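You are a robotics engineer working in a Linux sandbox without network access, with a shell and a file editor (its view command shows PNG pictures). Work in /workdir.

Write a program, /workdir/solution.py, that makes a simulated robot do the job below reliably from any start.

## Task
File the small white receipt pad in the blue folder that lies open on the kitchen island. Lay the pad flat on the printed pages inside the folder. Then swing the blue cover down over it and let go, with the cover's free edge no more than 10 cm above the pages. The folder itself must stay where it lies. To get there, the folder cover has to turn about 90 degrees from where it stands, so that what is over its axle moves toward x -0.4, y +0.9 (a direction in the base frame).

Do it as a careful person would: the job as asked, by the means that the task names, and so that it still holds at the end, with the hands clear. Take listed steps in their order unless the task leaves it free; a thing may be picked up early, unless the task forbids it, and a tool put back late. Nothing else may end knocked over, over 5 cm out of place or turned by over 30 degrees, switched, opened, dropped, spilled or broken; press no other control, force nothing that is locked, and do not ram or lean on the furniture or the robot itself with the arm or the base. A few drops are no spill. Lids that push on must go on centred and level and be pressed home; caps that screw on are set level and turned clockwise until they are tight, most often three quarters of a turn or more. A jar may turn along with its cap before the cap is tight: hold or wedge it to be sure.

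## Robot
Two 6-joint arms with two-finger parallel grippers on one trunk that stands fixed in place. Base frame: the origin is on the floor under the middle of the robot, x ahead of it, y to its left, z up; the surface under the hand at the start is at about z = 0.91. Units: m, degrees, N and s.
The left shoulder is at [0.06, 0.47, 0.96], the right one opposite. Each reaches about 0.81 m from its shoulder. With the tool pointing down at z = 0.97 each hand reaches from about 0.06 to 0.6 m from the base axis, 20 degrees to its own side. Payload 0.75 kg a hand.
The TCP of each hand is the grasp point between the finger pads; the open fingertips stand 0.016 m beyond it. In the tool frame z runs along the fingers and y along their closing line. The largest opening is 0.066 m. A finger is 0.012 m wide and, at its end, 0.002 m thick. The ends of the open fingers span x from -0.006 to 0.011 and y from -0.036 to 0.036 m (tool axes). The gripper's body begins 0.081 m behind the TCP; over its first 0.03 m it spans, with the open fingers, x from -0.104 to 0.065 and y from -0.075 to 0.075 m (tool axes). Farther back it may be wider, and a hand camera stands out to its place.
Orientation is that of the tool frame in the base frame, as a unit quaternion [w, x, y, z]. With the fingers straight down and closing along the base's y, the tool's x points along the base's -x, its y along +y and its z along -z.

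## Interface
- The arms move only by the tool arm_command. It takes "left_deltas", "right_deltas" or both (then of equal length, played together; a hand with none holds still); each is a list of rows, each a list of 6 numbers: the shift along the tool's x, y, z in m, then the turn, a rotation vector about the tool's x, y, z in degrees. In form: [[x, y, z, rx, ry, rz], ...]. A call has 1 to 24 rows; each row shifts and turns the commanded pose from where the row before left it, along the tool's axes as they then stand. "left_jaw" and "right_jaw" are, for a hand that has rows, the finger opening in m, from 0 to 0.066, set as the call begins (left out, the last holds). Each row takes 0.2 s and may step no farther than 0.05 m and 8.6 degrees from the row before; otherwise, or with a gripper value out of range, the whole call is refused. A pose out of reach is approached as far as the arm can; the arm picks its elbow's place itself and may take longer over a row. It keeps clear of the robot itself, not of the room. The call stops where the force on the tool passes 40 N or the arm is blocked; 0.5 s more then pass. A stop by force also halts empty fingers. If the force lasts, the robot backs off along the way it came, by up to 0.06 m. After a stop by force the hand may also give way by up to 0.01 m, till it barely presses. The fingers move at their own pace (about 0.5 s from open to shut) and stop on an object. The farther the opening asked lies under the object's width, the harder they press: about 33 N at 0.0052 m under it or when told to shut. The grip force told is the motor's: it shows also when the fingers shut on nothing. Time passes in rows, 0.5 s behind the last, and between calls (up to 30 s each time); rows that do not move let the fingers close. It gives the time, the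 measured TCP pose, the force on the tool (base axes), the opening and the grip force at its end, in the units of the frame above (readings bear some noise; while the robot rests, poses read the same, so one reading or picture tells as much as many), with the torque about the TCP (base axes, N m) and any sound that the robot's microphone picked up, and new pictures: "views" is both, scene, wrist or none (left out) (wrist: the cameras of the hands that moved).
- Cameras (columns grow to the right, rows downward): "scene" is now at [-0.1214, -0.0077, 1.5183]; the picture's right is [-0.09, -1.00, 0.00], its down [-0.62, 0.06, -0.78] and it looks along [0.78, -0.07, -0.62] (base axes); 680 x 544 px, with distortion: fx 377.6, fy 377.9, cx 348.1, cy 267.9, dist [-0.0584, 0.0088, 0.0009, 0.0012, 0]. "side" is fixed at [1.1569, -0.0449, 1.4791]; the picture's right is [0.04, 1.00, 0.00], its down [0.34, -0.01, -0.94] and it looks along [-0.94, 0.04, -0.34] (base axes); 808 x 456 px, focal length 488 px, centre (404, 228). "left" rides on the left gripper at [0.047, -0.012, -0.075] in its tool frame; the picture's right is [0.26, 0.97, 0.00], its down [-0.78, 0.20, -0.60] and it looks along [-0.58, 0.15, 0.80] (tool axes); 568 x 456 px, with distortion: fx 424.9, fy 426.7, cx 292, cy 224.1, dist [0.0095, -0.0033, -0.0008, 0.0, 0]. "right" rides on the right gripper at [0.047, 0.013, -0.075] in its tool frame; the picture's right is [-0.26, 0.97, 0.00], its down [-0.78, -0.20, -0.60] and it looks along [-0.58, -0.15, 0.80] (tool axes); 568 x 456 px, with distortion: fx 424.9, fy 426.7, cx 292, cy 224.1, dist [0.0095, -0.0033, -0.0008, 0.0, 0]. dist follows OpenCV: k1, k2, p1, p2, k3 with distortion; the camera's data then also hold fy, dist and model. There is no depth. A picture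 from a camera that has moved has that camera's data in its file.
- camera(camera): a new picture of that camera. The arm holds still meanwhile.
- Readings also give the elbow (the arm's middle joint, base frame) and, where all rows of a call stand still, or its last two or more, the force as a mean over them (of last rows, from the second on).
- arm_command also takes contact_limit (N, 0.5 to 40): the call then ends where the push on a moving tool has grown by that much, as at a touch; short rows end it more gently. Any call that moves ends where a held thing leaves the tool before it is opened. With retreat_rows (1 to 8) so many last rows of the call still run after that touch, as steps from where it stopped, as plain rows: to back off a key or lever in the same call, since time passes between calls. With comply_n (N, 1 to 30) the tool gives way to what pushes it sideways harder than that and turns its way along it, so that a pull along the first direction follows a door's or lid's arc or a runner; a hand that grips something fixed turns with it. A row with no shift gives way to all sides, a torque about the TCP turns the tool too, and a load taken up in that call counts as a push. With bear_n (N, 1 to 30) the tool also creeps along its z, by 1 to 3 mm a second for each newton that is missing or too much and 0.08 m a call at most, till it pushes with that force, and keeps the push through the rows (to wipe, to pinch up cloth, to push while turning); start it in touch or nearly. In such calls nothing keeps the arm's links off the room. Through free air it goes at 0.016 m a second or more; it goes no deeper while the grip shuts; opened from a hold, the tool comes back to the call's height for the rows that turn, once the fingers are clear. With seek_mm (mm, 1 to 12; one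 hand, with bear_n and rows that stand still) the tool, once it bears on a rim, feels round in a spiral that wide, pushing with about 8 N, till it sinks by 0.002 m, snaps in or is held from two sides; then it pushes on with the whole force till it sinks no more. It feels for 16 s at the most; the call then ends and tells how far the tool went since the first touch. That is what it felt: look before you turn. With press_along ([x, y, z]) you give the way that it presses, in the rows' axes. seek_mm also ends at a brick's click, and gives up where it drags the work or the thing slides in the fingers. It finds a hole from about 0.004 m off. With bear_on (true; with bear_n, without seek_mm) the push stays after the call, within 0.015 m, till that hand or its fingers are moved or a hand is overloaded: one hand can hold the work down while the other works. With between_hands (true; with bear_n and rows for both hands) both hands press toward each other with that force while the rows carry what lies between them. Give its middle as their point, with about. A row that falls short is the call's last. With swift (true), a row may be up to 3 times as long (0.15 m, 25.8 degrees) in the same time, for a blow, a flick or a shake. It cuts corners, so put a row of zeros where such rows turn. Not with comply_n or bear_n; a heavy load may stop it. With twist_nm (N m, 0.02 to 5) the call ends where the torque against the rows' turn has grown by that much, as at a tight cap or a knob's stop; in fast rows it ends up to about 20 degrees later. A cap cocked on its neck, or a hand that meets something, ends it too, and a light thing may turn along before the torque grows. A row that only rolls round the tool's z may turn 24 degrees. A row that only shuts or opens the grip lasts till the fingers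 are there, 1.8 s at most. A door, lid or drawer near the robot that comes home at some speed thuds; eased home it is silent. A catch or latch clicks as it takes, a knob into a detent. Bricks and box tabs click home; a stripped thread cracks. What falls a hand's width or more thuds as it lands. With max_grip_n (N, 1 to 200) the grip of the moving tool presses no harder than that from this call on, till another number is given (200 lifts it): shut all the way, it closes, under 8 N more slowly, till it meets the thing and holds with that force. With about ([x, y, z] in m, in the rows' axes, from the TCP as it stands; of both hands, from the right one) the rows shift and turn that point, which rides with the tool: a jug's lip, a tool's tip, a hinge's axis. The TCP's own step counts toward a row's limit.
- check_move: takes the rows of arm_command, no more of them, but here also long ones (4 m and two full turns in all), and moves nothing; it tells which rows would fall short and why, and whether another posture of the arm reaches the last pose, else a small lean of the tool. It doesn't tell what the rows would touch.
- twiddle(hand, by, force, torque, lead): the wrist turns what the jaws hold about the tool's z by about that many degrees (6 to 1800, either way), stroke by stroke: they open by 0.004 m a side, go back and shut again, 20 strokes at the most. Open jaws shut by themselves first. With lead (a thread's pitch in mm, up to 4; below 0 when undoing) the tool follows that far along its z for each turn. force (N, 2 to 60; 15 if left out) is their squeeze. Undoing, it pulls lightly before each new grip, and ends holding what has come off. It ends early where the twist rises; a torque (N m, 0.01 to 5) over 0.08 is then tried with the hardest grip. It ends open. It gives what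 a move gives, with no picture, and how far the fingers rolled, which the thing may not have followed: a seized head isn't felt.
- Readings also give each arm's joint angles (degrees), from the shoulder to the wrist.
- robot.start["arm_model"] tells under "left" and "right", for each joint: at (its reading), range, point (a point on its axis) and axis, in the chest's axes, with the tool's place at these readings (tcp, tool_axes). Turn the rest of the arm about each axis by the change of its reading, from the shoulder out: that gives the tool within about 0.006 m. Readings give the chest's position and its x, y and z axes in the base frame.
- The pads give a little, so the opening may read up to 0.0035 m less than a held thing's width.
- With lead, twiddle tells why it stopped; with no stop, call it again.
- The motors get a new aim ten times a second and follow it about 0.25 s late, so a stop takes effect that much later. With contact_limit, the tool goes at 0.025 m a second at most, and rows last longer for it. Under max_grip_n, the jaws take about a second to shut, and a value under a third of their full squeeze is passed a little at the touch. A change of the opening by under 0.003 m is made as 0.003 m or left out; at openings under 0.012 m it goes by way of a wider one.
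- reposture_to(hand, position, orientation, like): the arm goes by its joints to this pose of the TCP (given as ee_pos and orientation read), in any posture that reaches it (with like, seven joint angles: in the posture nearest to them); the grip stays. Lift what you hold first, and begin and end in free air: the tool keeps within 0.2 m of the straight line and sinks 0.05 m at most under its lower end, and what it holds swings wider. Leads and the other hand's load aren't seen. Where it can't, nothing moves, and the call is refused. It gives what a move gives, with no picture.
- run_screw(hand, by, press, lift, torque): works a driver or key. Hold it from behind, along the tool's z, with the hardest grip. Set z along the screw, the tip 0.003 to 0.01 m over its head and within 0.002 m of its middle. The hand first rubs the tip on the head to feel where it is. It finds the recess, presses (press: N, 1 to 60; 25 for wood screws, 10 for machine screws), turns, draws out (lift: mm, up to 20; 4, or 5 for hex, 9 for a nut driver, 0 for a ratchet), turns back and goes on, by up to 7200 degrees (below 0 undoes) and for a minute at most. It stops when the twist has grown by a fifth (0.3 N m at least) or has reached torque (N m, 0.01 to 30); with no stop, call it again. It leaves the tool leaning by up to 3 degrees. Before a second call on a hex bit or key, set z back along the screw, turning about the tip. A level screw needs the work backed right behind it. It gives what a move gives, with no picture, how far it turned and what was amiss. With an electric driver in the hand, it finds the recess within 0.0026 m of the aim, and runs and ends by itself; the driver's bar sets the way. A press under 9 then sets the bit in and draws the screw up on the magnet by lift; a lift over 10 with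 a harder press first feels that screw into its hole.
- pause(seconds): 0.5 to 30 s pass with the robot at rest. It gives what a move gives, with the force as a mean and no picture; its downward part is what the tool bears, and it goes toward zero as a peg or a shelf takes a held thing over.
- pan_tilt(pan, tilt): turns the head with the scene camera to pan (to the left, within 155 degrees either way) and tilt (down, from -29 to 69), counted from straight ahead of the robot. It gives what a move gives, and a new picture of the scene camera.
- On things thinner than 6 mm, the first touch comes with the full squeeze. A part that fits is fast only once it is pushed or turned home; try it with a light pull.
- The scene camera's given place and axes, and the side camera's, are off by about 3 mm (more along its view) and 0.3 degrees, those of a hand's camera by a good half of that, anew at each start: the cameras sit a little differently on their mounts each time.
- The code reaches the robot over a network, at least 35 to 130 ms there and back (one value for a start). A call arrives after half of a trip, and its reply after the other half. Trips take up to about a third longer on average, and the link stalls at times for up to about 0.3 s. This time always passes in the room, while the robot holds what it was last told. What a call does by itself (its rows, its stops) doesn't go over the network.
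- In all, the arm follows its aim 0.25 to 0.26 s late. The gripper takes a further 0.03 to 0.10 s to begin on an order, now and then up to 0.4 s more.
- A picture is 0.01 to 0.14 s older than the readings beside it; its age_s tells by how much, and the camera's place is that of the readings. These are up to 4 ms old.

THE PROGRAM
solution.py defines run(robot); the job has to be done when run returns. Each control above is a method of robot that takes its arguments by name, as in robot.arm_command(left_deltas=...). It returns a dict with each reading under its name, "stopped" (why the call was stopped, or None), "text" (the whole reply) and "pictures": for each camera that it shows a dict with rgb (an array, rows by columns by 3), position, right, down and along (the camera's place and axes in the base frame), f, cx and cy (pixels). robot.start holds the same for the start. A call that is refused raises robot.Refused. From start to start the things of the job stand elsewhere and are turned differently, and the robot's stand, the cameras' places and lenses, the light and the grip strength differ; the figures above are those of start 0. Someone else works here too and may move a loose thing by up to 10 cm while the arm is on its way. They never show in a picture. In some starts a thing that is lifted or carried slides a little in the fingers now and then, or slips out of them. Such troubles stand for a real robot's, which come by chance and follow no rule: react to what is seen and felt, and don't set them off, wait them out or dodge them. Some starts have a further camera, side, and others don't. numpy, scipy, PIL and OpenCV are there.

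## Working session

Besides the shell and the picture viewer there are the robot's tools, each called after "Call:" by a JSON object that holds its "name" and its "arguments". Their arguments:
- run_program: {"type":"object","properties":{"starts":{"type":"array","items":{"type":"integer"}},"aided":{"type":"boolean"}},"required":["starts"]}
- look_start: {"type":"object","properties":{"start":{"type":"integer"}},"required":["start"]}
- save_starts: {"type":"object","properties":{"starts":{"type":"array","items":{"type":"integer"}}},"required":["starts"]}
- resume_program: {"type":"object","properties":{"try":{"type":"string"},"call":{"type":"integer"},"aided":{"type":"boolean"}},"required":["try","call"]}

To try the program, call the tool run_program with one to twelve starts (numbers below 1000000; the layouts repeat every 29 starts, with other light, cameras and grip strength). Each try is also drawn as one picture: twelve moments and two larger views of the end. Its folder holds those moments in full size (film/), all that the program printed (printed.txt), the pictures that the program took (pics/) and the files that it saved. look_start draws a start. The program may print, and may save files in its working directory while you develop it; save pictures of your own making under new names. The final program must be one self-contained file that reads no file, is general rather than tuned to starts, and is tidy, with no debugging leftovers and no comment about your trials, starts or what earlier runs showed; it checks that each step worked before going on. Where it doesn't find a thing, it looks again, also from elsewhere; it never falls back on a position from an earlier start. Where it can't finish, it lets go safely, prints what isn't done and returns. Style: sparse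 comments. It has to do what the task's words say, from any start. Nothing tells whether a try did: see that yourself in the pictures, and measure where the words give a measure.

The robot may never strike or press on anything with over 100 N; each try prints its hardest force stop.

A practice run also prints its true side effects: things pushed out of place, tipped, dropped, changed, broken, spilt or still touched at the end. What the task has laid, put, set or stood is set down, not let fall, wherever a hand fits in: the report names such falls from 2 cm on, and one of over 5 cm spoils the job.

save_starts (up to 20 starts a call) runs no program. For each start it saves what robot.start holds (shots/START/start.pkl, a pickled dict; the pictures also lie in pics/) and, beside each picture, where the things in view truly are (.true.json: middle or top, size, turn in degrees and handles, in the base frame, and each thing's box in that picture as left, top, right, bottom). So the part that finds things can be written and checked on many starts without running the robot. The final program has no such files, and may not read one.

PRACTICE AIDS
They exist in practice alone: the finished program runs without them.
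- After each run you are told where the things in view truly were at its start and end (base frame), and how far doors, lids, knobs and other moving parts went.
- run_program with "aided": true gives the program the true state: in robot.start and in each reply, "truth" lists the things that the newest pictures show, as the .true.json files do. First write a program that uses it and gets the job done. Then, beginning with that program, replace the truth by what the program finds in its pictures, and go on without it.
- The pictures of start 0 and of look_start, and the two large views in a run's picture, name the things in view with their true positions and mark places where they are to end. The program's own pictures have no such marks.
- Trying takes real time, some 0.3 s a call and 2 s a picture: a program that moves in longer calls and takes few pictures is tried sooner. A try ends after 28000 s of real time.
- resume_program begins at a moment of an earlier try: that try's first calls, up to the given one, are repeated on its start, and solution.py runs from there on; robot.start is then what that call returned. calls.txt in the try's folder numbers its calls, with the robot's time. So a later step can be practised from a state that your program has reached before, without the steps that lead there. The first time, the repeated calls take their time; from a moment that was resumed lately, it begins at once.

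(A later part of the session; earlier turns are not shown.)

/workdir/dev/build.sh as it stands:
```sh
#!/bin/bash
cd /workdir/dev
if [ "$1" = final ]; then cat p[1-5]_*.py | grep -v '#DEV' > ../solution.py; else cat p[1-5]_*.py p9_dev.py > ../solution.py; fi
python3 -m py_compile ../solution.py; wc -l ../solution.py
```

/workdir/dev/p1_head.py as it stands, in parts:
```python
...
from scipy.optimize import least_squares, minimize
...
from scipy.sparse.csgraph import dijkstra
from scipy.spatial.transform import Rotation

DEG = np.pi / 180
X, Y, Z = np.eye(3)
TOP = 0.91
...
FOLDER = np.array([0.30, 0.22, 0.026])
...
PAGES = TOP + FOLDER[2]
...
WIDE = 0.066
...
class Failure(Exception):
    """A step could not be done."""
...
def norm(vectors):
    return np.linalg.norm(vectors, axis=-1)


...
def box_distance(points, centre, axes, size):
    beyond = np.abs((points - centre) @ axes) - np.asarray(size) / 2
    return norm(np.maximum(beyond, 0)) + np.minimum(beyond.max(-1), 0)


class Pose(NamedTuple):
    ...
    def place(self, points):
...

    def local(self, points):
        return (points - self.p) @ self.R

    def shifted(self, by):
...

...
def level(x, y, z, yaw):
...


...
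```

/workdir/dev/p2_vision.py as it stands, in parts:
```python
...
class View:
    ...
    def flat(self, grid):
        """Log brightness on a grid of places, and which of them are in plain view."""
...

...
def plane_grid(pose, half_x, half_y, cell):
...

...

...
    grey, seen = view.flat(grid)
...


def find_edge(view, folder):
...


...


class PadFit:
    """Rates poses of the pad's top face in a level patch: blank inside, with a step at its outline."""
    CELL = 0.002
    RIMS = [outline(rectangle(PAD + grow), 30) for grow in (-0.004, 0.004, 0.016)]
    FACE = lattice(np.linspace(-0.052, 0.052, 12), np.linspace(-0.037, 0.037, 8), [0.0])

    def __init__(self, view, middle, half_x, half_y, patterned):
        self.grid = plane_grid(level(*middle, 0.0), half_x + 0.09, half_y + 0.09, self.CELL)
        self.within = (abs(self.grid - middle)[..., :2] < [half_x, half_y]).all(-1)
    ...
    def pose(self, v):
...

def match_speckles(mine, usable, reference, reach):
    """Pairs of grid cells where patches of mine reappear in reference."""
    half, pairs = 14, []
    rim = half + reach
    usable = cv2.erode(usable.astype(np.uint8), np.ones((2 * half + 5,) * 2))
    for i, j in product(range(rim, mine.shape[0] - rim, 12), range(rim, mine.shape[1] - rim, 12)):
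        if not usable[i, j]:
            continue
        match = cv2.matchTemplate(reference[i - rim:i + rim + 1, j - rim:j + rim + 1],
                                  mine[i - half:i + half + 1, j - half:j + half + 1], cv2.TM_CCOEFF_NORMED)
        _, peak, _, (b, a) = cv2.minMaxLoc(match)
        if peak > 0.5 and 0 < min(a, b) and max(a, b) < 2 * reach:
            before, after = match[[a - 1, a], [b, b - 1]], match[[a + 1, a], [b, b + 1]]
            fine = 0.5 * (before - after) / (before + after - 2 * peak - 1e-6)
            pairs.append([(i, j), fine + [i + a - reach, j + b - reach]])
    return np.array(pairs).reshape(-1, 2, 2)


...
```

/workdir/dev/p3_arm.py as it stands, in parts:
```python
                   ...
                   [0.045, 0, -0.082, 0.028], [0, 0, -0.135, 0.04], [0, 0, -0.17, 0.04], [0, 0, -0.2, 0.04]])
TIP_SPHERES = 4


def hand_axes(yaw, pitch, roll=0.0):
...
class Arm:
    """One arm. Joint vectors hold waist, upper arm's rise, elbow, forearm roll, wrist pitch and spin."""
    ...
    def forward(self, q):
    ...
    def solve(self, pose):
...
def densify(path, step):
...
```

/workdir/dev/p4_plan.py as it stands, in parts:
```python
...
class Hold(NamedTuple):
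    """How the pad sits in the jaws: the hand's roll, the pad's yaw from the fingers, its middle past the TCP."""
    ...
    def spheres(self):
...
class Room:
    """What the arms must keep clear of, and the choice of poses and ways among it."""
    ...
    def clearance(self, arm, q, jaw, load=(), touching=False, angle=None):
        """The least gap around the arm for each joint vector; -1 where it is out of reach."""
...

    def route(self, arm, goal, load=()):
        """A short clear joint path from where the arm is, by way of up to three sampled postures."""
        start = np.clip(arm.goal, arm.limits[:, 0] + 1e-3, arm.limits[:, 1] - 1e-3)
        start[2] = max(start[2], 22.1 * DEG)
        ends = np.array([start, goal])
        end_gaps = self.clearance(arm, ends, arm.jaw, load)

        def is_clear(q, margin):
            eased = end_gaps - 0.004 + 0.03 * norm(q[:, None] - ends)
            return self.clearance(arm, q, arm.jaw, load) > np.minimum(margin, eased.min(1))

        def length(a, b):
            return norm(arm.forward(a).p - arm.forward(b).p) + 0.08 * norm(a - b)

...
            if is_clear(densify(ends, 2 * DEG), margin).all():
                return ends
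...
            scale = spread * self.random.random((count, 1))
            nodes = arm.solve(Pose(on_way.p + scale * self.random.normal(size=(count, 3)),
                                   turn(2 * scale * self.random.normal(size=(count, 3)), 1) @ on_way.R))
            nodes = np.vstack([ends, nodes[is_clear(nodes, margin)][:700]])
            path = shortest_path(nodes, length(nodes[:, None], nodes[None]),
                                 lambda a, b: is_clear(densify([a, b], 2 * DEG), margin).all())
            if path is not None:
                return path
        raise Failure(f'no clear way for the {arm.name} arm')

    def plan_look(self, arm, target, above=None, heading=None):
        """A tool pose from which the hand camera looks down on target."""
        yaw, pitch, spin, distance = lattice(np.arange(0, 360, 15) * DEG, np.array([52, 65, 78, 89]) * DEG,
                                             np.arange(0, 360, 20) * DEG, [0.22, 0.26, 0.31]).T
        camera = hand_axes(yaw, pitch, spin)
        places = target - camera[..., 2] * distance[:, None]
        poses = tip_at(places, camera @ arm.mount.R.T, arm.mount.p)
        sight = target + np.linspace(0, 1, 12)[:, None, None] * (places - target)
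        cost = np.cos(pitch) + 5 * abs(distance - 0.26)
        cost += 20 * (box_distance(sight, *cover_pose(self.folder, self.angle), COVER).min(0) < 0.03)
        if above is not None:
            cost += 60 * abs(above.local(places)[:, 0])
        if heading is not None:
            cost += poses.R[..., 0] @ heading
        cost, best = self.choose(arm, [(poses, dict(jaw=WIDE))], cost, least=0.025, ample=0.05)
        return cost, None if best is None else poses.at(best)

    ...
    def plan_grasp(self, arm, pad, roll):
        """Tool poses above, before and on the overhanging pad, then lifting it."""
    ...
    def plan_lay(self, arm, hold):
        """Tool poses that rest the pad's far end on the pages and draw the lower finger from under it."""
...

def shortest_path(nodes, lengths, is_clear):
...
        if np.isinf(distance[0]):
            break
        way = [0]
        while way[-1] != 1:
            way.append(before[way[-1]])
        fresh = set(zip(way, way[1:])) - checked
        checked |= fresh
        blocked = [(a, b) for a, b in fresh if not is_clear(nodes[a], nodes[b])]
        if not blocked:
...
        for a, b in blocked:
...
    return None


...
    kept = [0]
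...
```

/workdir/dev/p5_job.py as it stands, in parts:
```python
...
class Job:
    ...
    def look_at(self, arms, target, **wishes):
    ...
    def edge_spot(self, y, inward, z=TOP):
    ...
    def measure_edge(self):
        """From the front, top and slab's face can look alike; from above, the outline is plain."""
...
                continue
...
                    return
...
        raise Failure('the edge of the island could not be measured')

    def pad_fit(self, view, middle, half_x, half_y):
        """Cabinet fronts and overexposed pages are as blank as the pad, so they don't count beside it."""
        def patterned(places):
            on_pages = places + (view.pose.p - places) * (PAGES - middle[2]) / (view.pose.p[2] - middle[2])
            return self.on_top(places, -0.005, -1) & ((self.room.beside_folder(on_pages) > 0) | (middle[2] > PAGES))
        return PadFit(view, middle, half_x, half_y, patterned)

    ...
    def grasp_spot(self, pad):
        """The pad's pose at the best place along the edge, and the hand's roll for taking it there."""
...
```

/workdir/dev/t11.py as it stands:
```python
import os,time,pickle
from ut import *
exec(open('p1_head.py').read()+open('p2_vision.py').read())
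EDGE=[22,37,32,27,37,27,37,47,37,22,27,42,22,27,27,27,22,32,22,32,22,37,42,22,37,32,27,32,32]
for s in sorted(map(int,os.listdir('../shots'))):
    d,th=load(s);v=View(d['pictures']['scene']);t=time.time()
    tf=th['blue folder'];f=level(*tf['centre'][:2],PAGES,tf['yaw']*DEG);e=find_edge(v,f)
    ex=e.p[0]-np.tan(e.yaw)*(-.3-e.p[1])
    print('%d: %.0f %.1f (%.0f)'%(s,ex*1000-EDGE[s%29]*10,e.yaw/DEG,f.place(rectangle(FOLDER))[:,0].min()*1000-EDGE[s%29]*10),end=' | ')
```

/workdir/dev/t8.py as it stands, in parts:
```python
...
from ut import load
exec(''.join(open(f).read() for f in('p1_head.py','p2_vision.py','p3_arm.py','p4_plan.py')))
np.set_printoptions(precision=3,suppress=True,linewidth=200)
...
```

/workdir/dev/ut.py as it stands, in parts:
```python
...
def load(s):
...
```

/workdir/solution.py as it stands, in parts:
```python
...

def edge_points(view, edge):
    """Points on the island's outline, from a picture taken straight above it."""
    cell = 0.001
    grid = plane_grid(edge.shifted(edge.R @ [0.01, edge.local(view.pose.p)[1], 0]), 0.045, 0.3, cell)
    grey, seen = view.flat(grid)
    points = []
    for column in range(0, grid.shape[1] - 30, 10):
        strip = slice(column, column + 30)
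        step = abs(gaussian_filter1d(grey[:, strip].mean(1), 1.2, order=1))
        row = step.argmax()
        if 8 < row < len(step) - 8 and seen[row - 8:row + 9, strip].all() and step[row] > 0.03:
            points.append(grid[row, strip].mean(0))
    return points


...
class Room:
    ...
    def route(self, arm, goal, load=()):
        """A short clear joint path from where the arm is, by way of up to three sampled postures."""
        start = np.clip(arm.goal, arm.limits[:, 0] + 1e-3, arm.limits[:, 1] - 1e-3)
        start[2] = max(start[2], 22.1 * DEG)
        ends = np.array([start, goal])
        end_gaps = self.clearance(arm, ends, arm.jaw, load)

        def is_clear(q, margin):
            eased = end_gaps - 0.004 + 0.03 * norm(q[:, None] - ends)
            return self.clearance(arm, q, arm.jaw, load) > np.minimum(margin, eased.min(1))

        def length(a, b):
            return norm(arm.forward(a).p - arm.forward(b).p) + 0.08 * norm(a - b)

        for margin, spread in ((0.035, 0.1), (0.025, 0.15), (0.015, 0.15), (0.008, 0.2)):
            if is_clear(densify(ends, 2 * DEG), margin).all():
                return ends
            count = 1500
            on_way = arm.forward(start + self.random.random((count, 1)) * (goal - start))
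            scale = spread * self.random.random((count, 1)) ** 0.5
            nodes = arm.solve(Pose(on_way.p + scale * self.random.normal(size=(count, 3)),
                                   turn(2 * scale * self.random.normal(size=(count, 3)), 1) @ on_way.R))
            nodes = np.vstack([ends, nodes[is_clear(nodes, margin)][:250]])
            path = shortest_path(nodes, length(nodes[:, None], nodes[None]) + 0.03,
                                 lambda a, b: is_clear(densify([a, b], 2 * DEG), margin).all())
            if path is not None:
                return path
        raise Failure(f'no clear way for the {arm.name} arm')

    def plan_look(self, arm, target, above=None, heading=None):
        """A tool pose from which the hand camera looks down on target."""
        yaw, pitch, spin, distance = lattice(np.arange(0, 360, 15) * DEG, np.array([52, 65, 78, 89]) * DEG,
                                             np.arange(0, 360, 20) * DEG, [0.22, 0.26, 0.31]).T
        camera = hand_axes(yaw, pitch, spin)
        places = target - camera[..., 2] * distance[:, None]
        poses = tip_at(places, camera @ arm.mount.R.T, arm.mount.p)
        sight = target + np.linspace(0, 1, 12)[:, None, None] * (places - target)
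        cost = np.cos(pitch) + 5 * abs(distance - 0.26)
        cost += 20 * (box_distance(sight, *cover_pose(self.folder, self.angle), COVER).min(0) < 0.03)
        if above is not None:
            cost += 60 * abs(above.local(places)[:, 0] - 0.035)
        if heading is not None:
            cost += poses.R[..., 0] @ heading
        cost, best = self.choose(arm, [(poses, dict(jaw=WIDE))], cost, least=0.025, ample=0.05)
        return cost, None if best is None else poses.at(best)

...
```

View /tmp/m.png

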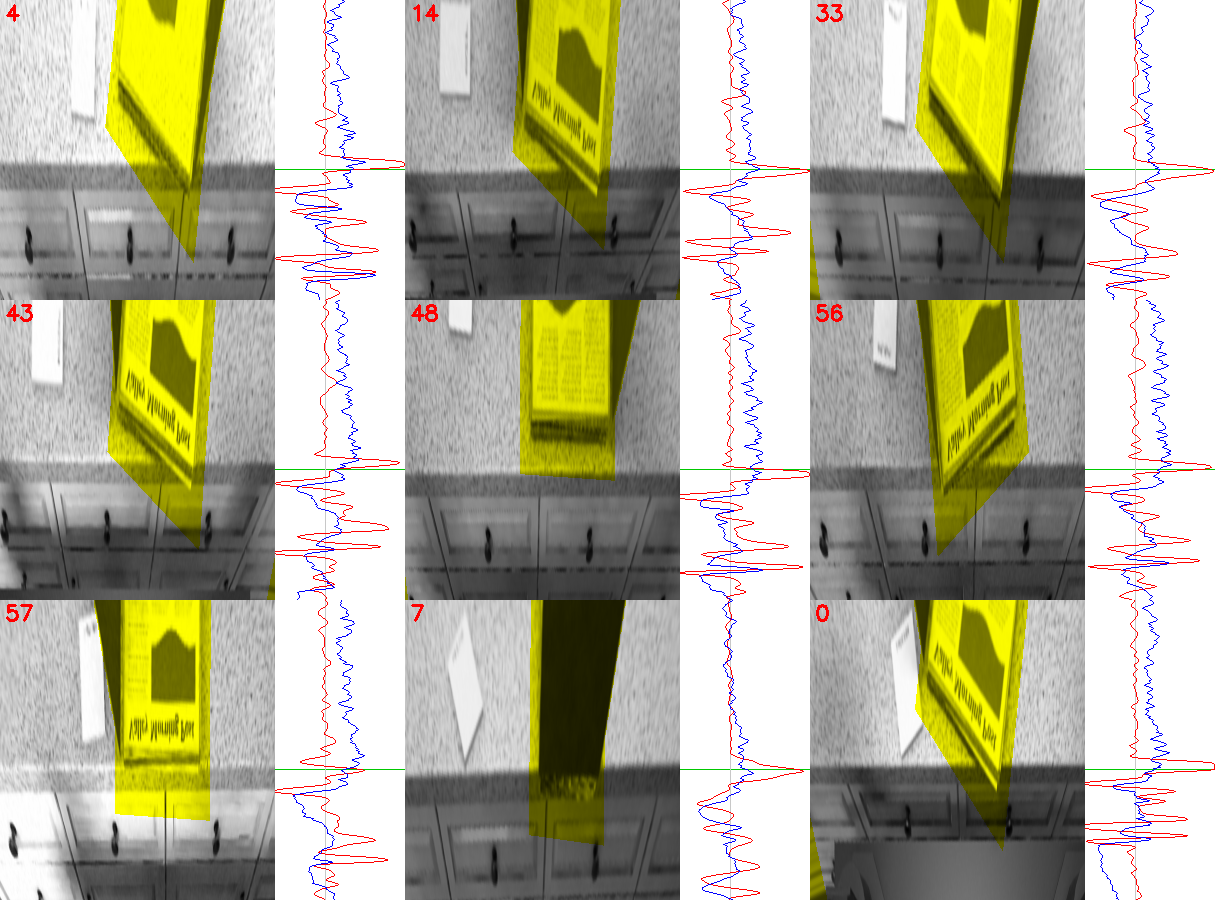

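```bash
cd /workdir/dev && cat > ed.py <<'E'
def sub(f,pairs):
    s=open(f).read()
    for a,b in pairs:
        assert s.count(a)==1,(f,a,s.count(a))
        s=s.replace(a,b)
    open(f,'w').write(s)
def between(f,a,b,new):
    s=open(f).read();i=s.index(a);j=s.index(b,i) if b else len(s)
    open(f,'w').write(s[:i]+new+s[j:])
E
grep -n "step_profile" p*.py; python3 - <<'E'
from ed import *
between('p2_vision.py',"def find_edge(view, folder):","class PadFit",'''def step_profile(view, grid, folder):
    """The step in brightness across each row of the grid, as far as most of the row has it."""
    grey, seen = view.flat(grid)
    seen = cv2.erode((seen & (box_distance(grid, *folder, FOLDER + 0.08) > 0)).astype(np.uint8), np.ones((9, 1)))
    step = np.ma.array(gaussian_filter1d(grey, 1.6, axis=0, order=1), mask=seen == 0)
    pieces = np.ma.column_stack([piece.mean(1) for piece in np.array_split(step, 24, 1)])
    return np.ma.median(pieces, 1).filled(0) * (pieces.count(1) >= 4)


def find_edge(view, folder):
    """The island's front edge (x points onto the top): the first long straight step. None if there is none."""
    yaws = np.arange(-12, 12.1, 0.4) * DEG
    middles = [level(folder.p[0] - 0.13, folder.p[1] - 0.1, TOP, yaw) for yaw in yaws]
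    profiles = np.abs([step_profile(view, plane_grid(middle, 0.17, 0.55, 0.001)[:, ::3], folder) for middle in middles])
    best = (profiles ** 2).sum(1).argmax()
    peaks = find_peaks(profiles[best], height=0.011, distance=8)[0]
    return middles[best].shifted(middles[best].R[:, 0] * (0.001 * peaks[-1] - 0.17)) if len(peaks) else None


def edge_error(view, edge, folder):
    """How far inward of edge the island's outline lies in a picture taken from above it, or None."""
    grid = plane_grid(edge.shifted(edge.R @ [0.01, edge.local(view.pose.p)[1], 0]), 0.035, 0.24, 0.001)
    profile = step_profile(view, grid, folder)
    return 0.001 * profile.argmax() - 0.025 if profile.max() > 0.03 else None


''')
between('p2_vision.py',"def edge_points(","def match_speckles","")
sub('p1_head.py',[("from scipy.sparse","from scipy.signal import find_peaks\nfrom scipy.sparse")])
between('p5_job.py',"        points = []\n        for count, (y, heading)","    def pad_fit",'''        edge, errors = self.room.edge, []
        for y, inward, heading in ((-0.45, 0.02, Y), (-0.3, 0.04, -Y), (-0.55, 0.01, X), (-0.38, 0.03, -X),
                                   (-0.6, 0.05, -Y), (-0.5, 0.0, Y)):
            # Lamps mirrored in the top move with the camera; the outline does not.
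            view = self.look_at([self.right], self.edge_spot(y, inward + 0.01),
                                above=edge.shifted(inward * edge.R[:, 0]), heading=heading)
            error = view and edge_error(view, edge, self.room.folder)
            LOG('edge error', error and error * 1000)  #DEV
            if error is None:
                continue
            for other in errors:
                if abs(error - other) < 0.0035:
                    self.room.edge = edge.shifted((error + other) / 2 * edge.R[:, 0])
                    return
            errors.append(error)
        raise Failure('the edge of the island could not be measured')

''')
sub('p4_plan.py',[("abs(above.local(places)[:, 0] - 0.035)","abs(above.local(places)[:, 0])"),
("""        for margin, spread in ((0.035, 0.1), (0.025, 0.15), (0.015, 0.15), (0.008, 0.2)):""","""        for margin, spread in ((0.035, 0.12), (0.025, 0.15), (0.015, 0.15), (0.008, 0.2)):"""),
("count = 1500","count = 6000"),
("on_way = arm.forward(start + self.random.random((count, 1)) * (goal - start))","on_way = arm.forward(start + np.clip(self.random.uniform(-0.2, 1.2, (count, 1)), 0, 1) * (goal - start))"),
("** 0.5\n","\n"),("spread * self.random.random((count, 1)) \n","spread * self.random.random((count, 1))\n"),
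("[:250]","[:700]"),
("length(nodes[:, None], nodes[None]) + 0.03,","length(nodes[:, None], nodes[None]),"),
])
between('p4_plan.py',"def shortest_path",None,'''def shortest_path(nodes, lengths, is_clear):
    """From the first node to the second, or None. Links are only checked once they lie on a way of short hops."""
    costs, checked = lengths ** 2, set()
    for _ in range(120):
        distance, before = dijkstra(costs, indices=1, return_predecessors=True)
        if np.isinf(distance[0]):
            break
        way = [0]
        while way[-1] != 1:
            way.append(before[way[-1]])
        fresh = set(zip(way, way[1:])) - checked
        checked |= fresh
        blocked = [(a, b) for a, b in fresh if not is_clear(nodes[a], nodes[b])]
        if not blocked:
            return cut_corners(nodes[way], is_clear)
        for a, b in blocked:
            costs[a, b] = costs[b, a] = 0
    return None


def cut_corners(path, is_clear):
    kept = [0]
    while kept[-1] < len(path) - 1:
        farther = (k for k in range(len(path) - 1, kept[-1] + 1, -1) if is_clear(path[kept[-1]], path[k]))
        kept.append(next(farther, kept[-1] + 1))
    return path[kept]


''')
E
python3 t11.py; echo
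cat > t13.py <<'E'
"""Offline dry run of the plans of a whole job."""
import os,time,sys,types
from ut import load
exec(''.join(open(f).read() for f in('p1_head.py','p2_vision.py','p3_arm.py','p4_plan.py','p5_job.py')))
def LOG(*a):pass
np.set_printoptions(precision=3,suppress=True,linewidth=200)
EDGE=[22,37,32,27,37,27,37,47,37,22,27,42,22,27,27,27,22,32,22,32,22,37,42,22,37,32,27,32,32]
Arm.joints=property(lambda s:s.goal)
def setup(s):
    d,th=load(s);j=Job(types.SimpleNamespace(start=d));f=th['blue folder'];p=th['receipt pad']
    j.room=Room(j.arms,level(EDGE[s%29]/100,0,TOP,0.),level(*f['centre'][:2],PAGES,f['yaw']*DEG),100*DEG)
    return j,level(*p['centre'][:2],TOP+.008,(p['yaw']+90)*DEG)
def go(j,arm,pose,load=()):
    t=time.time();q=arm.solve(pose) if isinstance(pose,Pose) else pose
    try:P=densify(j.room.route(arm,q,load),2*DEG)
    except Failure: arm.goal=q;return 'NOWAY'
    arm.goal=q;F=arm.forward(P);o='%.0fs L%.2f g%.0f'%(time.time()-t,norm(np.diff(F.p,axis=0)).sum(),1000*j.room.clearance(arm,P,arm.jaw,load).min())
    if load:
        c=F.p+F.R[...,2]*.04;o+=' z%.2f out%.2f'%(c[:,2].max(),(norm(np.diff(c,axis=0))*(j.room.edge.local(c)[1:,0]<0)).sum())
    return o
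if __name__=='__main__':
  for s in map(int,sys.argv[1:]):
    j,pad=setup(s);R=j.right;room=j.room;t=time.time()
    spot,roll=j.grasp_spot(pad);o=[s,'%.0fs'%(time.time()-t),'dy %.0f'%((spot.p-pad.p)[1]*1000),'roll %d'%np.sign(roll)]
    P=room.plan_grasp(R,spot,roll)[1];g=P[2];hold=Hold(roll,pad.yaw-np.arctan2(g.R[1,2],g.R[0,2]),norm((spot.p-g.p)[:2]))
    R.goal=R.solve(room.plan_look(R,spot.p)[1]);o+=['|',go(j,R,P[0])]
    R.goal=R.solve(P[-1]);R.jaw=0;c,Q=room.plan_lay(R,hold);a=Q[1].R[:,2]
    o+=['| lay %.1f yaw %.0f pitch %.0f'%(c,np.arctan2(a[1],a[0])/DEG,np.arcsin(-a[2])/DEG),go(j,R,Q[0],[hold.spheres()])]
    R.goal=R.solve(Q[-1]);R.jaw=WIDE;o+=['|',go(j,R,R.home)]
    print(*o,flush=True)
E
(python3 t13.py 0 1 10 12 14 7 > /tmp/a.txt 2>&1 &  python3 t13.py 23 27 28 24 26 16 > /tmp/b.txt 2>&1; wait); cat /tmp/a.txt /tmp/b.txt
```

```text
0: 3 0.0 (-30) | 1: -0 0.4 (-25) | 2: 1 0.0 (-19) | 3: -3 0.0 (49) | 4: 5 0.0 (-42) | 5: 4 0.0 (35) | 6: 6 0.4 (-21) | 7: -7 -0.8 (-35) | 8: 7 0.0 (-25) | 9: -1 0.0 (-44) | 10: -3 0.0 (8) | 11: 6 0.0 (-14) | 12: 0 0.0 (-7) | 13: -4 0.0 (-9) | 14: -5 -0.4 (-32) | 15: 4 0.0 (-29) | 16: -1 0.0 (-37) | 17: 7 0.0 (-13) | 18: -2 0.0 (-42) | 19: 3 -0.4 (29) | 20: 11 0.0 (59) | 21: 8 0.0 (-13) | 22: 4 -0.4 (-32) | 23: -3 0.0 (-35) | 24: 12 0.0 (-7) | 25: 3 0.0 (-17) | 26: 0 0.0 (-26) | 27: -2 -0.4 (-38) | 28: 6 0.0 (-11) | 29: 12 0.0 (-30) | 30: 1 0.0 (-25) | 31: 2 -0.4 (-19) | 32: 9 0.4 (49) | 33: 0 0.4 (-42) | 34: 8 0.0 (35) | 35: 0 -0.4 (-21) | 36: -11 -0.4 (-35) | 37: -7 0.0 (-25) | 38: -6 -0.4 (-44) | 39: 3 0.0 (8) | 40: 3 0.0 (-14) | 41: -3 -0.4 (-7) | 42: -1 -0.4 (-9) | 43: 7 0.0 (-32) | 44: 13 0.4 (-29) | 45: -1 0.0 (-37) | 46: -4 -0.4 (-13) | 47: -5 0.0 (-42) | 48: -5 0.0 (29) | 49: -4 0.0 (59) | 50: -1 0.0 (-13) | 51: -1 0.0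 (-32) | 52: 0 0.0 (-35) | 53: -1 0.0 (-7) | 54: 7 0.0 (-17) | 55: -5 0.0 (-26) | 56: 3 0.0 (-38) | 57: 7 -0.4 (-11) | 58: 8 0.0 (-30) | 65: 10 0.0 (-35) | 
0 1s dy 0 roll -1 | 0s L0.12 g50 | lay 1.0 yaw 20 pitch 33 0s L0.44 g22 z1.06 out0.17 | 0s L0.60 g38
1 1s dy 0 roll -1 | 0s L0.23 g55 | lay 1.0 yaw 20 pitch 40 1s L0.68 g34 z1.06 out0.50 | 0s L0.66 g36
10 1s dy 0 roll -1 | 0s L0.23 g83 | lay 1.1 yaw 10 pitch 33 NOWAY | 1s L0.73 g41
12 1s dy 0 roll -1 | 0s L0.23 g42 | lay 1.1 yaw 10 pitch 28 NOWAY | 1s L0.77 g35
14 0s dy 0 roll -1 | 0s L0.22 g91 | lay 1.4 yaw 50 pitch 33 0s L0.60 g32 z1.03 out0.32 | 0s L0.75 g36
7 0s dy 0 roll 1 | 0s L0.28 g71 | lay 4.1 yaw 70 pitch 28 1s L0.49 g30 z1.06 out0.22 | 0s L0.58 g60
23 1s dy 0 roll -1 | 0s L0.22 g52 | lay 2.7 yaw 10 pitch 28 NOWAY | 6s L0.83 g8
27 1s dy 0 roll -1 | 0s L0.24 g65 | lay 1.1 yaw 0 pitch 33 NOWAY | 1s L0.77 g40
28 1s dy 0 roll -1 | 0s L0.27 g36 | lay 1.0 yaw 10 pitch 40 3s L0.59 g31 z1.06 out0.42 | 0s L0.60 g36
24 1s dy 0 roll 1 | 0s L0.26 g67 | lay 1.4 yaw 70 pitch 33 1s L0.50 g33 z1.11 out0.00 | 0s L0.55 g61
26 1s dy 0 roll 1 | 0s L0.22 g72 | lay 1.3 yaw 100 pitch 33 1s L0.50 g33 z1.05 out0.00 | 0s L0.53 g61
16 1s dy 0 roll -1 | 0s L0.21 g85 | lay 1.2 yaw 50 pitch 33 0s L0.44 g33 z1.03 out0.00 | 0s L0.70 g61
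```

```bash
cd /workdir/dev && python3 - <<'E'
from ed import *
sub('p1_head.py',[("from scipy.sparse.csgraph import dijkstra\n","")])
between('p4_plan.py',"    def route(self","    def plan_look",'''    def route(self, arm, goal, load=()):
        """A short clear joint path from where the arm is. A load stays over the island where it can."""
        start = np.clip(arm.goal, arm.limits[:, 0] + 1e-3, arm.limits[:, 1] - 1e-3)
        start[2] = max(start[2], 22.1 * DEG)
        ends = np.array([start, goal])
        end_gaps = self.clearance(arm, ends, arm.jaw, load)
        bounds = np.clip([ends.min(0) - 0.9, ends.max(0) + 0.9], *arm.limits.T)

        def is_clear(q):
            eased = end_gaps - 0.004 + 0.03 * norm(q[:, None] - ends)
            ahead = self.edge.local(arm.forward(q).place(0.035 * Z[None]))[:, 0, 0]
            return (self.clearance(arm, q, arm.jaw, load) > np.minimum(margin, eased.min(1))) & (ahead > inward)

        demands = [(0.035, 0.02), (0.025, 0.02)] * len(load) + [(gap, -1) for gap in (0.035, 0.025, 0.015, 0.008)]
        for margin, inward in demands:
            if is_clear(densify(ends, 2 * DEG)).all():
                return ends
            path = connect(ends, self.random.uniform(*bounds, (700, 6)), is_clear)
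            if path is not None:
                return shorten(path, self.random, is_clear)
        raise Failure(f'no clear way for the {arm.name} arm')

''')
between('p4_plan.py',"def shortest_path",None,'''def connect(ends, samples, is_clear):
    """Grow a tree from each end toward the samples until the trees meet. The path between the ends, or None."""
    trees = [[[end]] for end in ends]
    for count, target in enumerate(samples):
        for tree in trees[::1 if count % 2 else -1]:
            branch = tree[norm(([branch[-1] for branch in tree] - target) * LEVERS).argmin()]
            way = densify([branch[-1], target], 2 * DEG)
            blocked = np.flatnonzero(~is_clear(way))
            if len(blocked) and blocked[0] < 3:
                break
            target = way[2 * blocked[0] // 3] if len(blocked) else target
            tree.append([*branch, target])
        else:
            if not len(blocked):
                return np.array(trees[0][-1] + trees[1][-1][-2::-1])
    return None


def shorten(path, random, is_clear):
    """Straighten random stretches of the path, in all joints or only in some."""
    path = densify(path, 2 * DEG)
    for _ in range(250):
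        a, b = np.sort(np.clip(random.integers(-5, len(path) + 5, 2), 0, len(path) - 1))
        straight = random.random(6) < random.choice([0.3, 1])
        stretch = np.where(straight, np.linspace(path[a], path[b], b - a + 1), path[a:b + 1])
        if is_clear(stretch).all():
            path[a:b + 1] = stretch
    return path


''')
sub('p3_arm.py',[("TIP_SPHERES = 4\n","TIP_SPHERES = 4\nLEVERS = np.array([0.45, 0.45, 0.4, 0.2, 0.2, 0.06])\n")])
E
(python3 t13.py 0 1 10 12 14 7 > /tmp/a.txt 2>&1 &  python3 t13.py 23 27 28 24 26 16 > /tmp/b.txt 2>&1; wait); cat /tmp/a.txt /tmp/b.txt
```

```text
0 1s dy 0 roll -1 | 0s L0.12 g50 | lay 1.0 yaw 20 pitch 33 1s L0.83 g22 z1.35 out0.00 | 1s L0.74 g36
1 1s dy 0 roll -1 | 0s L0.23 g55 | lay 1.0 yaw 20 pitch 40 1s L0.87 g34 z1.37 out0.00 | 1s L0.74 g35
10 1s dy 0 roll -1 | 0s L0.23 g83 | lay 1.1 yaw 10 pitch 33 1s L0.85 g33 z1.33 out0.00 | 1s L0.83 g35
12 1s dy 0 roll -1 | 0s L0.23 g42 | lay 1.1 yaw 10 pitch 28 1s L1.03 g33 z1.35 out0.00 | 1s L0.89 g35
14 0s dy 0 roll -1 | 0s L0.22 g91 | lay 1.4 yaw 50 pitch 33 1s L0.86 g32 z1.35 out0.00 | 0s L0.77 g35
7 0s dy 0 roll 1 | 0s L0.28 g71 | lay 4.1 yaw 70 pitch 28 1s L0.42 g30 z1.05 out0.00 | 0s L0.58 g60
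23 0s dy 0 roll -1 | 0s L0.22 g52 | lay 2.7 yaw 10 pitch 28 1s L1.02 g18 z1.38 out0.00 | 1s L0.94 g22
27 1s dy 0 roll -1 | 0s L0.24 g65 | lay 1.1 yaw 0 pitch 33 1s L0.91 g33 z1.35 out0.00 | 1s L0.77 g36
28 1s dy 0 roll -1 | 1s L0.72 g35 | lay 1.0 yaw 10 pitch 40 1s L1.03 g33 z1.40 out0.00 | 0s L0.58 g37
24 1s dy 0 roll 1 | 0s L0.26 g67 | lay 1.4 yaw 70 pitch 33 1s L0.46 g33 z1.07 out0.00 | 0s L0.55 g61
26 1s dy 0 roll 1 | 0s L0.22 g72 | lay 1.3 yaw 100 pitch 33 1s L0.45 g33 z1.07 out0.00 | 0s L0.53 g61
16 1s dy 0 roll -1 | 0s L0.21 g85 | lay 1.2 yaw 50 pitch 33 0s L0.44 g33 z1.02 out0.00 | 0s L0.70 g61
```

```bash
cd /workdir/dev && ./build.sh
```

```text
1207 ../solution.py
```

Call:
{"name": "run_program", "arguments": {"starts": [4,30,12,7], "aided": true}}

```text
start 4: the program ran to its end; ended at 170 s after 100 calls; force stops 0; side effects: none; picture: runs/011_start4/film.png
truly, at the start (base frame, m): receipt pad middle [0.47, -0.214, 0.914], turned -86.0 degrees; blue folder middle [0.484, 0.101, 0.923], turned -69.0 degrees; folder cover middle [0.418, 0.272, 1.092], turned to 100.0 degrees (shut 0.0, open 170.0)
truly, at the end (base frame, m): receipt pad middle [0.488, 0.109, 0.94], turned -57.0 degrees; blue folder middle [0.484, 0.101, 0.923], turned -69.0 degrees; folder cover middle [0.484, 0.102, 0.956], turned to 6.4 degrees (shut 0.0, open 170.0)
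truly, parts that move: folder cover turns from 0 (shut) to 170 (open) degrees: 100 at the start, 6.4 to 100 on the way, 6.4 at the end; island tool top drawer slides from 0 (shut) to 368 (open) mm: 0 at the start, 0 to 0 on the way, 0 at the end; island pill drawer slides from 0 (shut) to 368 (open) mm: 0 at the start, 0 to 0 on the way, 0 at the end; Sunday lid turns from 0 (shut) to 125 (open) degrees: -0 at the start, -0 to -0 on the way, -0 at the end; Saturday lid turns from 0 (shut) to 125 (open) degrees: -0 at the start, -0 to -0 on the way, -0 at the end; Friday lid turns from 0 (shut) to 125 (open) degrees: -0 at the start, -0 to -0 on the way, -0 at the end; Thursday lid turns from 0 (shut) to 125 (open) degrees: -0 at the start, -0 to -0 on the way, -0 at the end; Wednesday lid turns from 0 (shut) to 125 (open) degrees: -0 at the start, -0 to -0 on the way, -0 at the end
Done: the pad is filed, and the free edge of the cover is 4 cm above the pages.

start 30: the program ran to its end; ended at 178 s after 99 calls; force stops 0; side effects: none; picture: runs/011_start30/film.png
truly, at the start (base frame, m): receipt pad middle [0.489, -0.279, 0.914], turned 16.0 degrees; blue folder middle [0.47, 0.034, 0.923], turned 84.0 degrees; folder cover middle [0.449, -0.149, 1.092], turned to 100.0 degrees (shut 0.0, open 170.0)
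truly, at the end (base frame, m): receipt pad middle [0.477, 0.031, 0.94], turned 33.0 degrees; blue folder middle [0.47, 0.034, 0.923], turned 83.0 degrees; folder cover middle [0.47, 0.033, 0.958], turned to 7.3 degrees (shut 0.0, open 170.0)
truly, parts that move: folder cover turns from 0 (shut) to 170 (open) degrees: 100 at the start, 7.3 to 100 on the way, 7.3 at the end; island tool top drawer slides from 0 (shut) to 368 (open) mm: 0 at the start, 0 to 0 on the way, 0 at the end; island pill drawer slides from 0 (shut) to 368 (open) mm: 0 at the start, 0 to 0 on the way, 0 at the end; island tool second drawer slides from 0 (shut) to 368 (open) mm: 0 at the start, 0 to 0 on the way, 0 at the end; Sunday lid turns from 0 (shut) to 125 (open) degrees: -0 at the start, -0 to -0 on the way, -0 at the end; Saturday lid turns from 0 (shut) to 125 (open) degrees: -0 at the start, -0 to -0 on the way, -0 at the end; Friday lid turns from 0 (shut) to 125 (open) degrees: -0 at the start, -0 to -0 on the way, -0 at the end; Thursday lid turns from 0 (shut) to 125 (open) degrees: -0 at the start, -0 to -0 on the way, -0 at the end
Done: the pad is filed, and the free edge of the cover is 4 cm above the pages.

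start 12: the program ran to its end; ended at 151 s after 90 calls; force stops 0; side effects: receipt pad is still touched; receipt pad doesn't lie flat; picture: runs/011_start12/film.png
truly, at the start (base frame, m): receipt pad middle [0.351, -0.195, 0.914], turned 126.0 degrees; blue folder middle [0.352, 0.09, 0.923], turned 78.0 degrees; folder cover middle [0.314, -0.09, 1.092], turned to 100.0 degrees (shut 0.0, open 170.0); chestnut middle [0.568, -0.431, 0.924], turned -90.0 degrees; hickory nut middle [0.567, -0.386, 0.924], turned -90.0 degrees; nut dish middle [0.59, -0.408, 0.922], turned -90.0 degrees; dish cloth middle [0.603, 0.498, 0.913], its own corners [[0.514, 0.591, 0.913], [0.509, 0.414, 0.913], [0.686, 0.407, 0.913], [0.692, 0.584, 0.913]], 100% lying open; walnut middle [0.613, -0.43, 0.929], turned -90.0 degrees; black walnut middle [0.612, -0.385, 0.931], turned -90.0 degrees; blood orange half middle [0.57, 0.677, 0.939], turned -90.0 degrees; Monday lid middle [0.561, 0.25, 0.934], turned to -0.0 degrees (shut 0.0, open 125.0); island preserves drawer middle [0.418, 0.392, 0.771], slid to 0.0 (shut 0.0, open 0.368); island tool top drawer middle [0.418, -0.578, 0.771], slid to 0.0 (shut 0.0, open 0.368); Tuesday lid middle [0.561, 0.224, 0.934], turned to -0.0 degrees (shut 0.0, open 125.0); Wednesday lid middle [0.561, 0.198, 0.934], turned to -0.0 degrees (shut 0.0, open 125.0); lid middle [0.68, 0.32, 0.983], turned -90.0 degrees
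truly, at the end (base frame, m): receipt pad middle [0.205, -0.287, 0.896], turned 115.0 degrees; blue folder middle [0.352, 0.09, 0.923], turned 78.0 degrees; folder cover middle [0.314, -0.09, 1.092], turned to 100.0 degrees (shut 0.0, open 170.0); chestnut middle [0.568, -0.431, 0.924], turned -90.0 degrees; hickory nut middle [0.567, -0.386, 0.924], turned -90.0 degrees; nut dish middle [0.59, -0.408, 0.922], turned -90.0 degrees; walnut middle [0.613, -0.43, 0.929], turned -90.0 degrees; dish cloth middle [0.603, 0.498, 0.913], its own corners [[0.514, 0.591, 0.913], [0.509, 0.414, 0.913], [0.686, 0.407, 0.913], [0.692, 0.584, 0.913]], 100% lying open; black walnut middle [0.612, -0.385, 0.931], turned -90.0 degrees; blood orange half middle [0.57, 0.677, 0.939], turned -90.0 degrees; Monday lid middle [0.561, 0.25, 0.934], turned to -0.0 degrees (shut 0.0, open 125.0); island preserves drawer middle [0.418, 0.392, 0.771], slid to 0.0 (shut 0.0, open 0.368); island tool top drawer middle [0.418, -0.578, 0.771], slid to 0.0 (shut 0.0, open 0.368); Tuesday lid middle [0.561, 0.224, 0.934], turned to -0.0 degrees (shut 0.0, open 125.0); Wednesday lid middle [0.561, 0.198, 0.934], turned to -0.0 degrees (shut 0.0, open 125.0); lid middle [0.68, 0.32, 0.983], turned -90.0 degrees
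truly, parts that move: folder cover turns from 0 (shut) to 170 (open) degrees: 100 at the start, 100 to 100 on the way, 100 at the end; Monday lid turns from 0 (shut) to 125 (open) degrees: -0 at the start, -0 to -0 on the way, -0 at the end; island preserves drawer slides from 0 (shut) to 368 (open) mm: 0 at the start, 0 to 0 on the way, 0 at the end; island tool top drawer slides from 0 (shut) to 368 (open) mm: 0 at the start, 0 to 0 on the way, 0 at the end; Tuesday lid turns from 0 (shut) to 125 (open) degrees: -0 at the start, -0 to -0 on the way, -0 at the end; Wednesday lid turns from 0 (shut) to 125 (open) degrees: -0 at the start, -0 to -0 on the way, -0 at the end; island pill drawer slides from 0 (shut) to 368 (open) mm: 0 at the start, 0 to 0 on the way, 0 at the end; Sunday lid turns from 0 (shut) to 125 (open) degrees: -0 at the start, -0 to -0 on the way, -0 at the end
Not done: lay the pad on the pages and shut the cover (the receipt pad was not found).

start 7: the program ran to its end; ended at 174 s after 105 calls; force stops 0; side effects: none; picture: runs/011_start7/film.png
truly, at the start (base frame, m): receipt pad middle [0.549, -0.232, 0.914], turned -126.0 degrees; blue folder middle [0.589, 0.176, 0.923], turned 2.0 degrees; folder cover middle [0.405, 0.17, 1.092], turned to 100.0 degrees (shut 0.0, open 170.0)
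truly, at the end (base frame, m): receipt pad middle [0.556, 0.122, 0.94], turned -65.0 degrees; blue folder middle [0.589, 0.176, 0.923], turned 2.0 degrees; folder cover middle [0.405, 0.17, 1.092], turned to 100.0 degrees (shut 0.0, open 170.0)
truly, parts that move: folder cover turns from 0 (shut) to 170 (open) degrees: 100 at the start, 100 to 100 on the way, 100 at the end; island tool top drawer slides from 0 (shut) to 368 (open) mm: 0 at the start, 0 to 0 on the way, 0 at the end; island pill drawer slides from 0 (shut) to 368 (open) mm: 0 at the start, 0 to 0 on the way, 0 at the end; Sunday lid turns from 0 (shut) to 125 (open) degrees: -0 at the start, -0 to -0 on the way, -0 at the end; Saturday lid turns from 0 (shut) to 125 (open) degrees: -0 at the start, -0 to -0 on the way, -0 at the end; Friday lid turns from 0 (shut) to 125 (open) degrees: -0 at the start, -0 to -0 on the way, -0 at the end; Thursday lid turns from 0 (shut) to 125 (open) degrees: -0 at the start, -0 to -0 on the way, -0 at the end; Wednesday lid turns from 0 (shut) to 125 (open) degrees: -0 at the start, -0 to -0 on the way, -0 at the end
Not done: lay the pad on the pages and shut the cover (no hand can reach the pad to slide it).
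```

```bash
cd /workdir; grep -v '^folder' runs/011_start12/log.txt | grep -v '^  view' | cut -c1-150 | head -120
```

```text
sight right [2.2 3.3 2.8] [ 3.1 -0.3 -1.8]
    . 8.80 r [ 239 -490 1075] err [-1  0  0] lag 2 F 13 gap 66.00  
sight right [-0.9  1.  -0.6] [0.3 0.3 0. ]
edge error -22.00
    . 13.80 r [ 248 -381 1048] err [-17 -90 -26] lag 3 F 8 gap 66.00  
    . 16.90 r [ 266 -294 1076] err [-1 -1 -3] lag 1 F 3 gap 66.00  
sight right [ 2.   0.3 -1. ] [-0.6  0.2  0.1]
edge error 1.00
    . 21.30 r [ 231 -518 1035] err [ 2  0 -1] lag 1 F 13 gap 66.00  
sight right [-1.5  0.1 -0. ] [ 0.  -0.2  0.2]
edge error -22.00
pad scene 0.81 [ 350.  -190.1  918. ] 36.48
TRUE [0.351, -0.195, 0.914] yaw 126.0 tilt 0 z [0.91, 0.918]
    . 27.30 r [ 346 -188 1085] err [-1 -2 -3] lag 5 F 16 gap 66.00  
sight right [ 0.6 -1.1  1.2] [-0.  -0.2  0. ]
pad hand 0.70 [ 351.5 -192.3  918. ] 36.30
roll -1.57 spot [ 213.1 -192.3  918. ] 2.15
    . 32.40 r [ 360 -194  983] err [-1 -1 -1] lag 4 F 7 gap 66.00  
    . 34.00 r [ 360 -193  981] err [-1 -1 -3] lag 2 F 6 gap 0.00  
    . 36.00 r [ 359 -194  939] err [-2 -2  0] lag 4 F 6 gap 0.00  
moved? 0.50 0.03 [ -9.9 -90.    0. ]
    . 38.20 r [ 359 -195  950] err [ 0 -1 -4] lag 15 F 11 gap 0.00  
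    . 39.60 r [ 360 -194  988] err [ 1  1 -6] lag 17 F 9 gap 0.00  
pad scene 0.78 [ 341.6 -283.6  918. ] 40.36
TRUE [0.342, -0.288, 0.914] yaw 130.0 tilt 0 z [0.91, 0.918]
    . 43.00 r [ 344 -275 1087] err [-1  0 -1] lag 4 F 15 gap 0.00  
    . 44.50 r [ 345 -275 1088] err [ 0 -1  0] lag 4 F 10 gap 65.80  
sight right [-0.2  0.   0.2] [-0.1  0.3  0. ]
pad hand 0.72 [ 343.2 -285.2  918. ] 40.47
roll -1.57 spot [ 213.1 -285.2  918. ] 2.31
    . 49.60 r [ 353 -286  984] err [ 0 -1  0] lag 3 F 16 gap 65.80  
    . 51.20 r [ 354 -286  983] err [ 1 -1  0] lag 2 F 15 gap 0.00  
    . 53.40 r [ 351 -285  940] err [-2  0  0] lag 5 F 8 gap 0.00  
moved? 0.57 0.56 [-2.   1.4  0. ]
    . 55.00 r [ 351 -285  937] err [-2  0  0] lag 5 F 7 gap 0.00  
    . 56.20 r [ 351 -285  935] err [-2  0 -1] lag 4 F 8 gap 0.00  
    . 57.30 r [ 351 -285  934] err [-2  0  1] lag 5 F 14 gap 0.00  
    . 58.50 r [ 351 -285  934] err [-2  0  3] lag 7 F 21 gap 0.00  
    . 61.00 r [ 280 -285  934] err [7 1 3] lag 12 F 23 gap 0.00  
    . 62.40 r [ 275 -286  934] err [8 0 3] lag 12 F 24 gap 0.00  
slid [ 2.1 -0.5  2.5]
    . 64.30 r [ 274 -288  947] err [-1 -2 -2] lag 10 F 11 gap 0.00  
    . 65.70 r [ 274 -288  991] err [ 0  0 -1] lag 7 F 9 gap 0.00  
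pad scene 0.78 [ 264.  -284.5  918. ] 39.72
TRUE [0.265, -0.289, 0.914] yaw 130.0 tilt 0 z [0.91, 0.918]
    . 69.00 r [ 265 -277 1086] err [-2 -1 -2] lag 2 F 13 gap 0.00  
    . 70.60 r [ 266 -278 1086] err [-2 -2 -2] lag 2 F 10 gap 65.80  
sight right [-0.3 -0.1  0.4] [-0.1  0.1 -0. ]
pad hand 0.68 [ 267.5 -285.4  918. ] 40.41
roll -1.57 spot [ 213.1 -285.4  918. ] 2.33
    . 75.50 r [ 287 -287  983] err [ 1 -2  0] lag 4 F 13 gap 65.80  
    . 77.10 r [ 287 -287  983] err [ 0 -2 -1] lag 4 F 10 gap 0.00  
    . 79.20 r [ 285 -288  940] err [-2 -3  1] lag 5 F 8 gap 0.00  
moved? 0.60 0.59 [-2.9  0.8  0. ]
    . 80.90 r [ 285 -288  937] err [-2 -3  0] lag 4 F 7 gap 0.00  
    . 82.00 r [ 285 -287  935] err [-1 -2 -1] lag 4 F 8 gap 0.00  
    . 83.20 r [ 285 -287  935] err [-1 -2  1] lag 6 F 11 gap 0.00  
    . 84.30 r [ 286 -287  934] err [-1 -2  3] lag 7 F 23 gap 0.00  
    . 86.50 r [ 240 -285  934] err [8 1 3] lag 13 F 21 gap 0.00  
    . 87.80 r [ 233 -286  934] err [7 1 3] lag 12 F 24 gap 0.00  
slid [ 0.9 -0.2  2.5]
    . 89.80 r [ 233 -286  947] err [-1  0 -2] lag 8 F 11 gap 0.00  
    . 91.20 r [ 232 -286  989] err [-1  0 -3] lag 9 F 11 gap 0.00  
pad scene 0.51 [ 202.9 -264.6  918. ] 26.72
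TRUE [0.205, -0.287, 0.896] yaw 115.0 tilt 54 z [0.833, 0.96]
    . 94.30 r [ 206 -257 1085] err [ 0 -1 -3] lag 3 F 12 gap 0.00  
    . 95.90 r [ 206 -257 1085] err [ 0 -1 -2] lag 2 F 9 gap 65.80  
sight right [-0.4 -0.   0.2] [-0.1 -0.1  0. ]
pad hand 0.41 [ 218.8 -251.4  918. ] 94.77
    . 101.70 r [ 185 -301 1060] err [ 10  51 -11] lag 3 F 12 gap 65.80  
    . 104.80 r [ 175 -352 1067] err [ 1  1 -2] lag 3 F 13 gap 65.80  
sight right [-0.5  1.2  0. ] [ 0.2 -0.3 -0. ]
pad hand 0.43 [ 195.2 -276.7  918. ] 52.10
    . 110.40 r [ 235 -296 1059] err [-101   -8  -17] lag 5 F 12 gap 65.80  
    . 113.30 r [ 339 -291 1077] err [-1  0 -2] lag 4 F 14 gap 65.80  
sight right [-0.2 -0.3  0.2] [-0.1  0.1  0.1]
pad hand 0.34 [ 330.9 -280.8  918. ] 75.42
    . 118.40 r [ 271 -184 1060] err [ 1 -4 -3] lag 6 F 14 gap 65.80  
sight right [0.3 0.2 0.3] [-0.  -0.2 -0.1]
pad hand 0.14 [ 536.  -218.4  918. ] 152.76
    . 125.40 r [ 344 -452 1079] err [-2  0 -1] lag 2 F 13 gap 65.80  
sight right [ 0.1 -0.  -0.8] [ 0.3  0.5 -0.1]
pad hand 0.26 [ 332.5 -390.2  918. ] 91.42
    . 131.60 l [ 353   88 1104] err [-1  3 -2] lag 6 F 18 gap 66.00  
no sight
pad hand 0.15 [490.   58.5 918. ] 91.98
    . 136.10 r [ 461 -292 1080] err [ 0 -1  0] lag 2 F 17 gap 65.80  
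sight right [0.3 0.  0.2] [-0.1  0.1 -0.1]
pad hand 0.32 [ 435.5 -222.8  918. ] 92.40
    . 142.50 r [ 392 -559 1060] err [ 2  2 -1] lag 3 F 20 gap 65.80  
sight right [-0.1 -0.2 -0.1] [ 0.2 -0.1  0.1]
pad hand 0.18 [ 338.8 -475.6  918. ] 167.41
    . 148.60 l [ 301  469 1156] err [ 2 -1 -1] lag 5 F 15 gap 66.00  
    . 150.80 r [ 303 -462 1156] err [ 2  1 -2] lag 5 F 16 gap 65.80  
```

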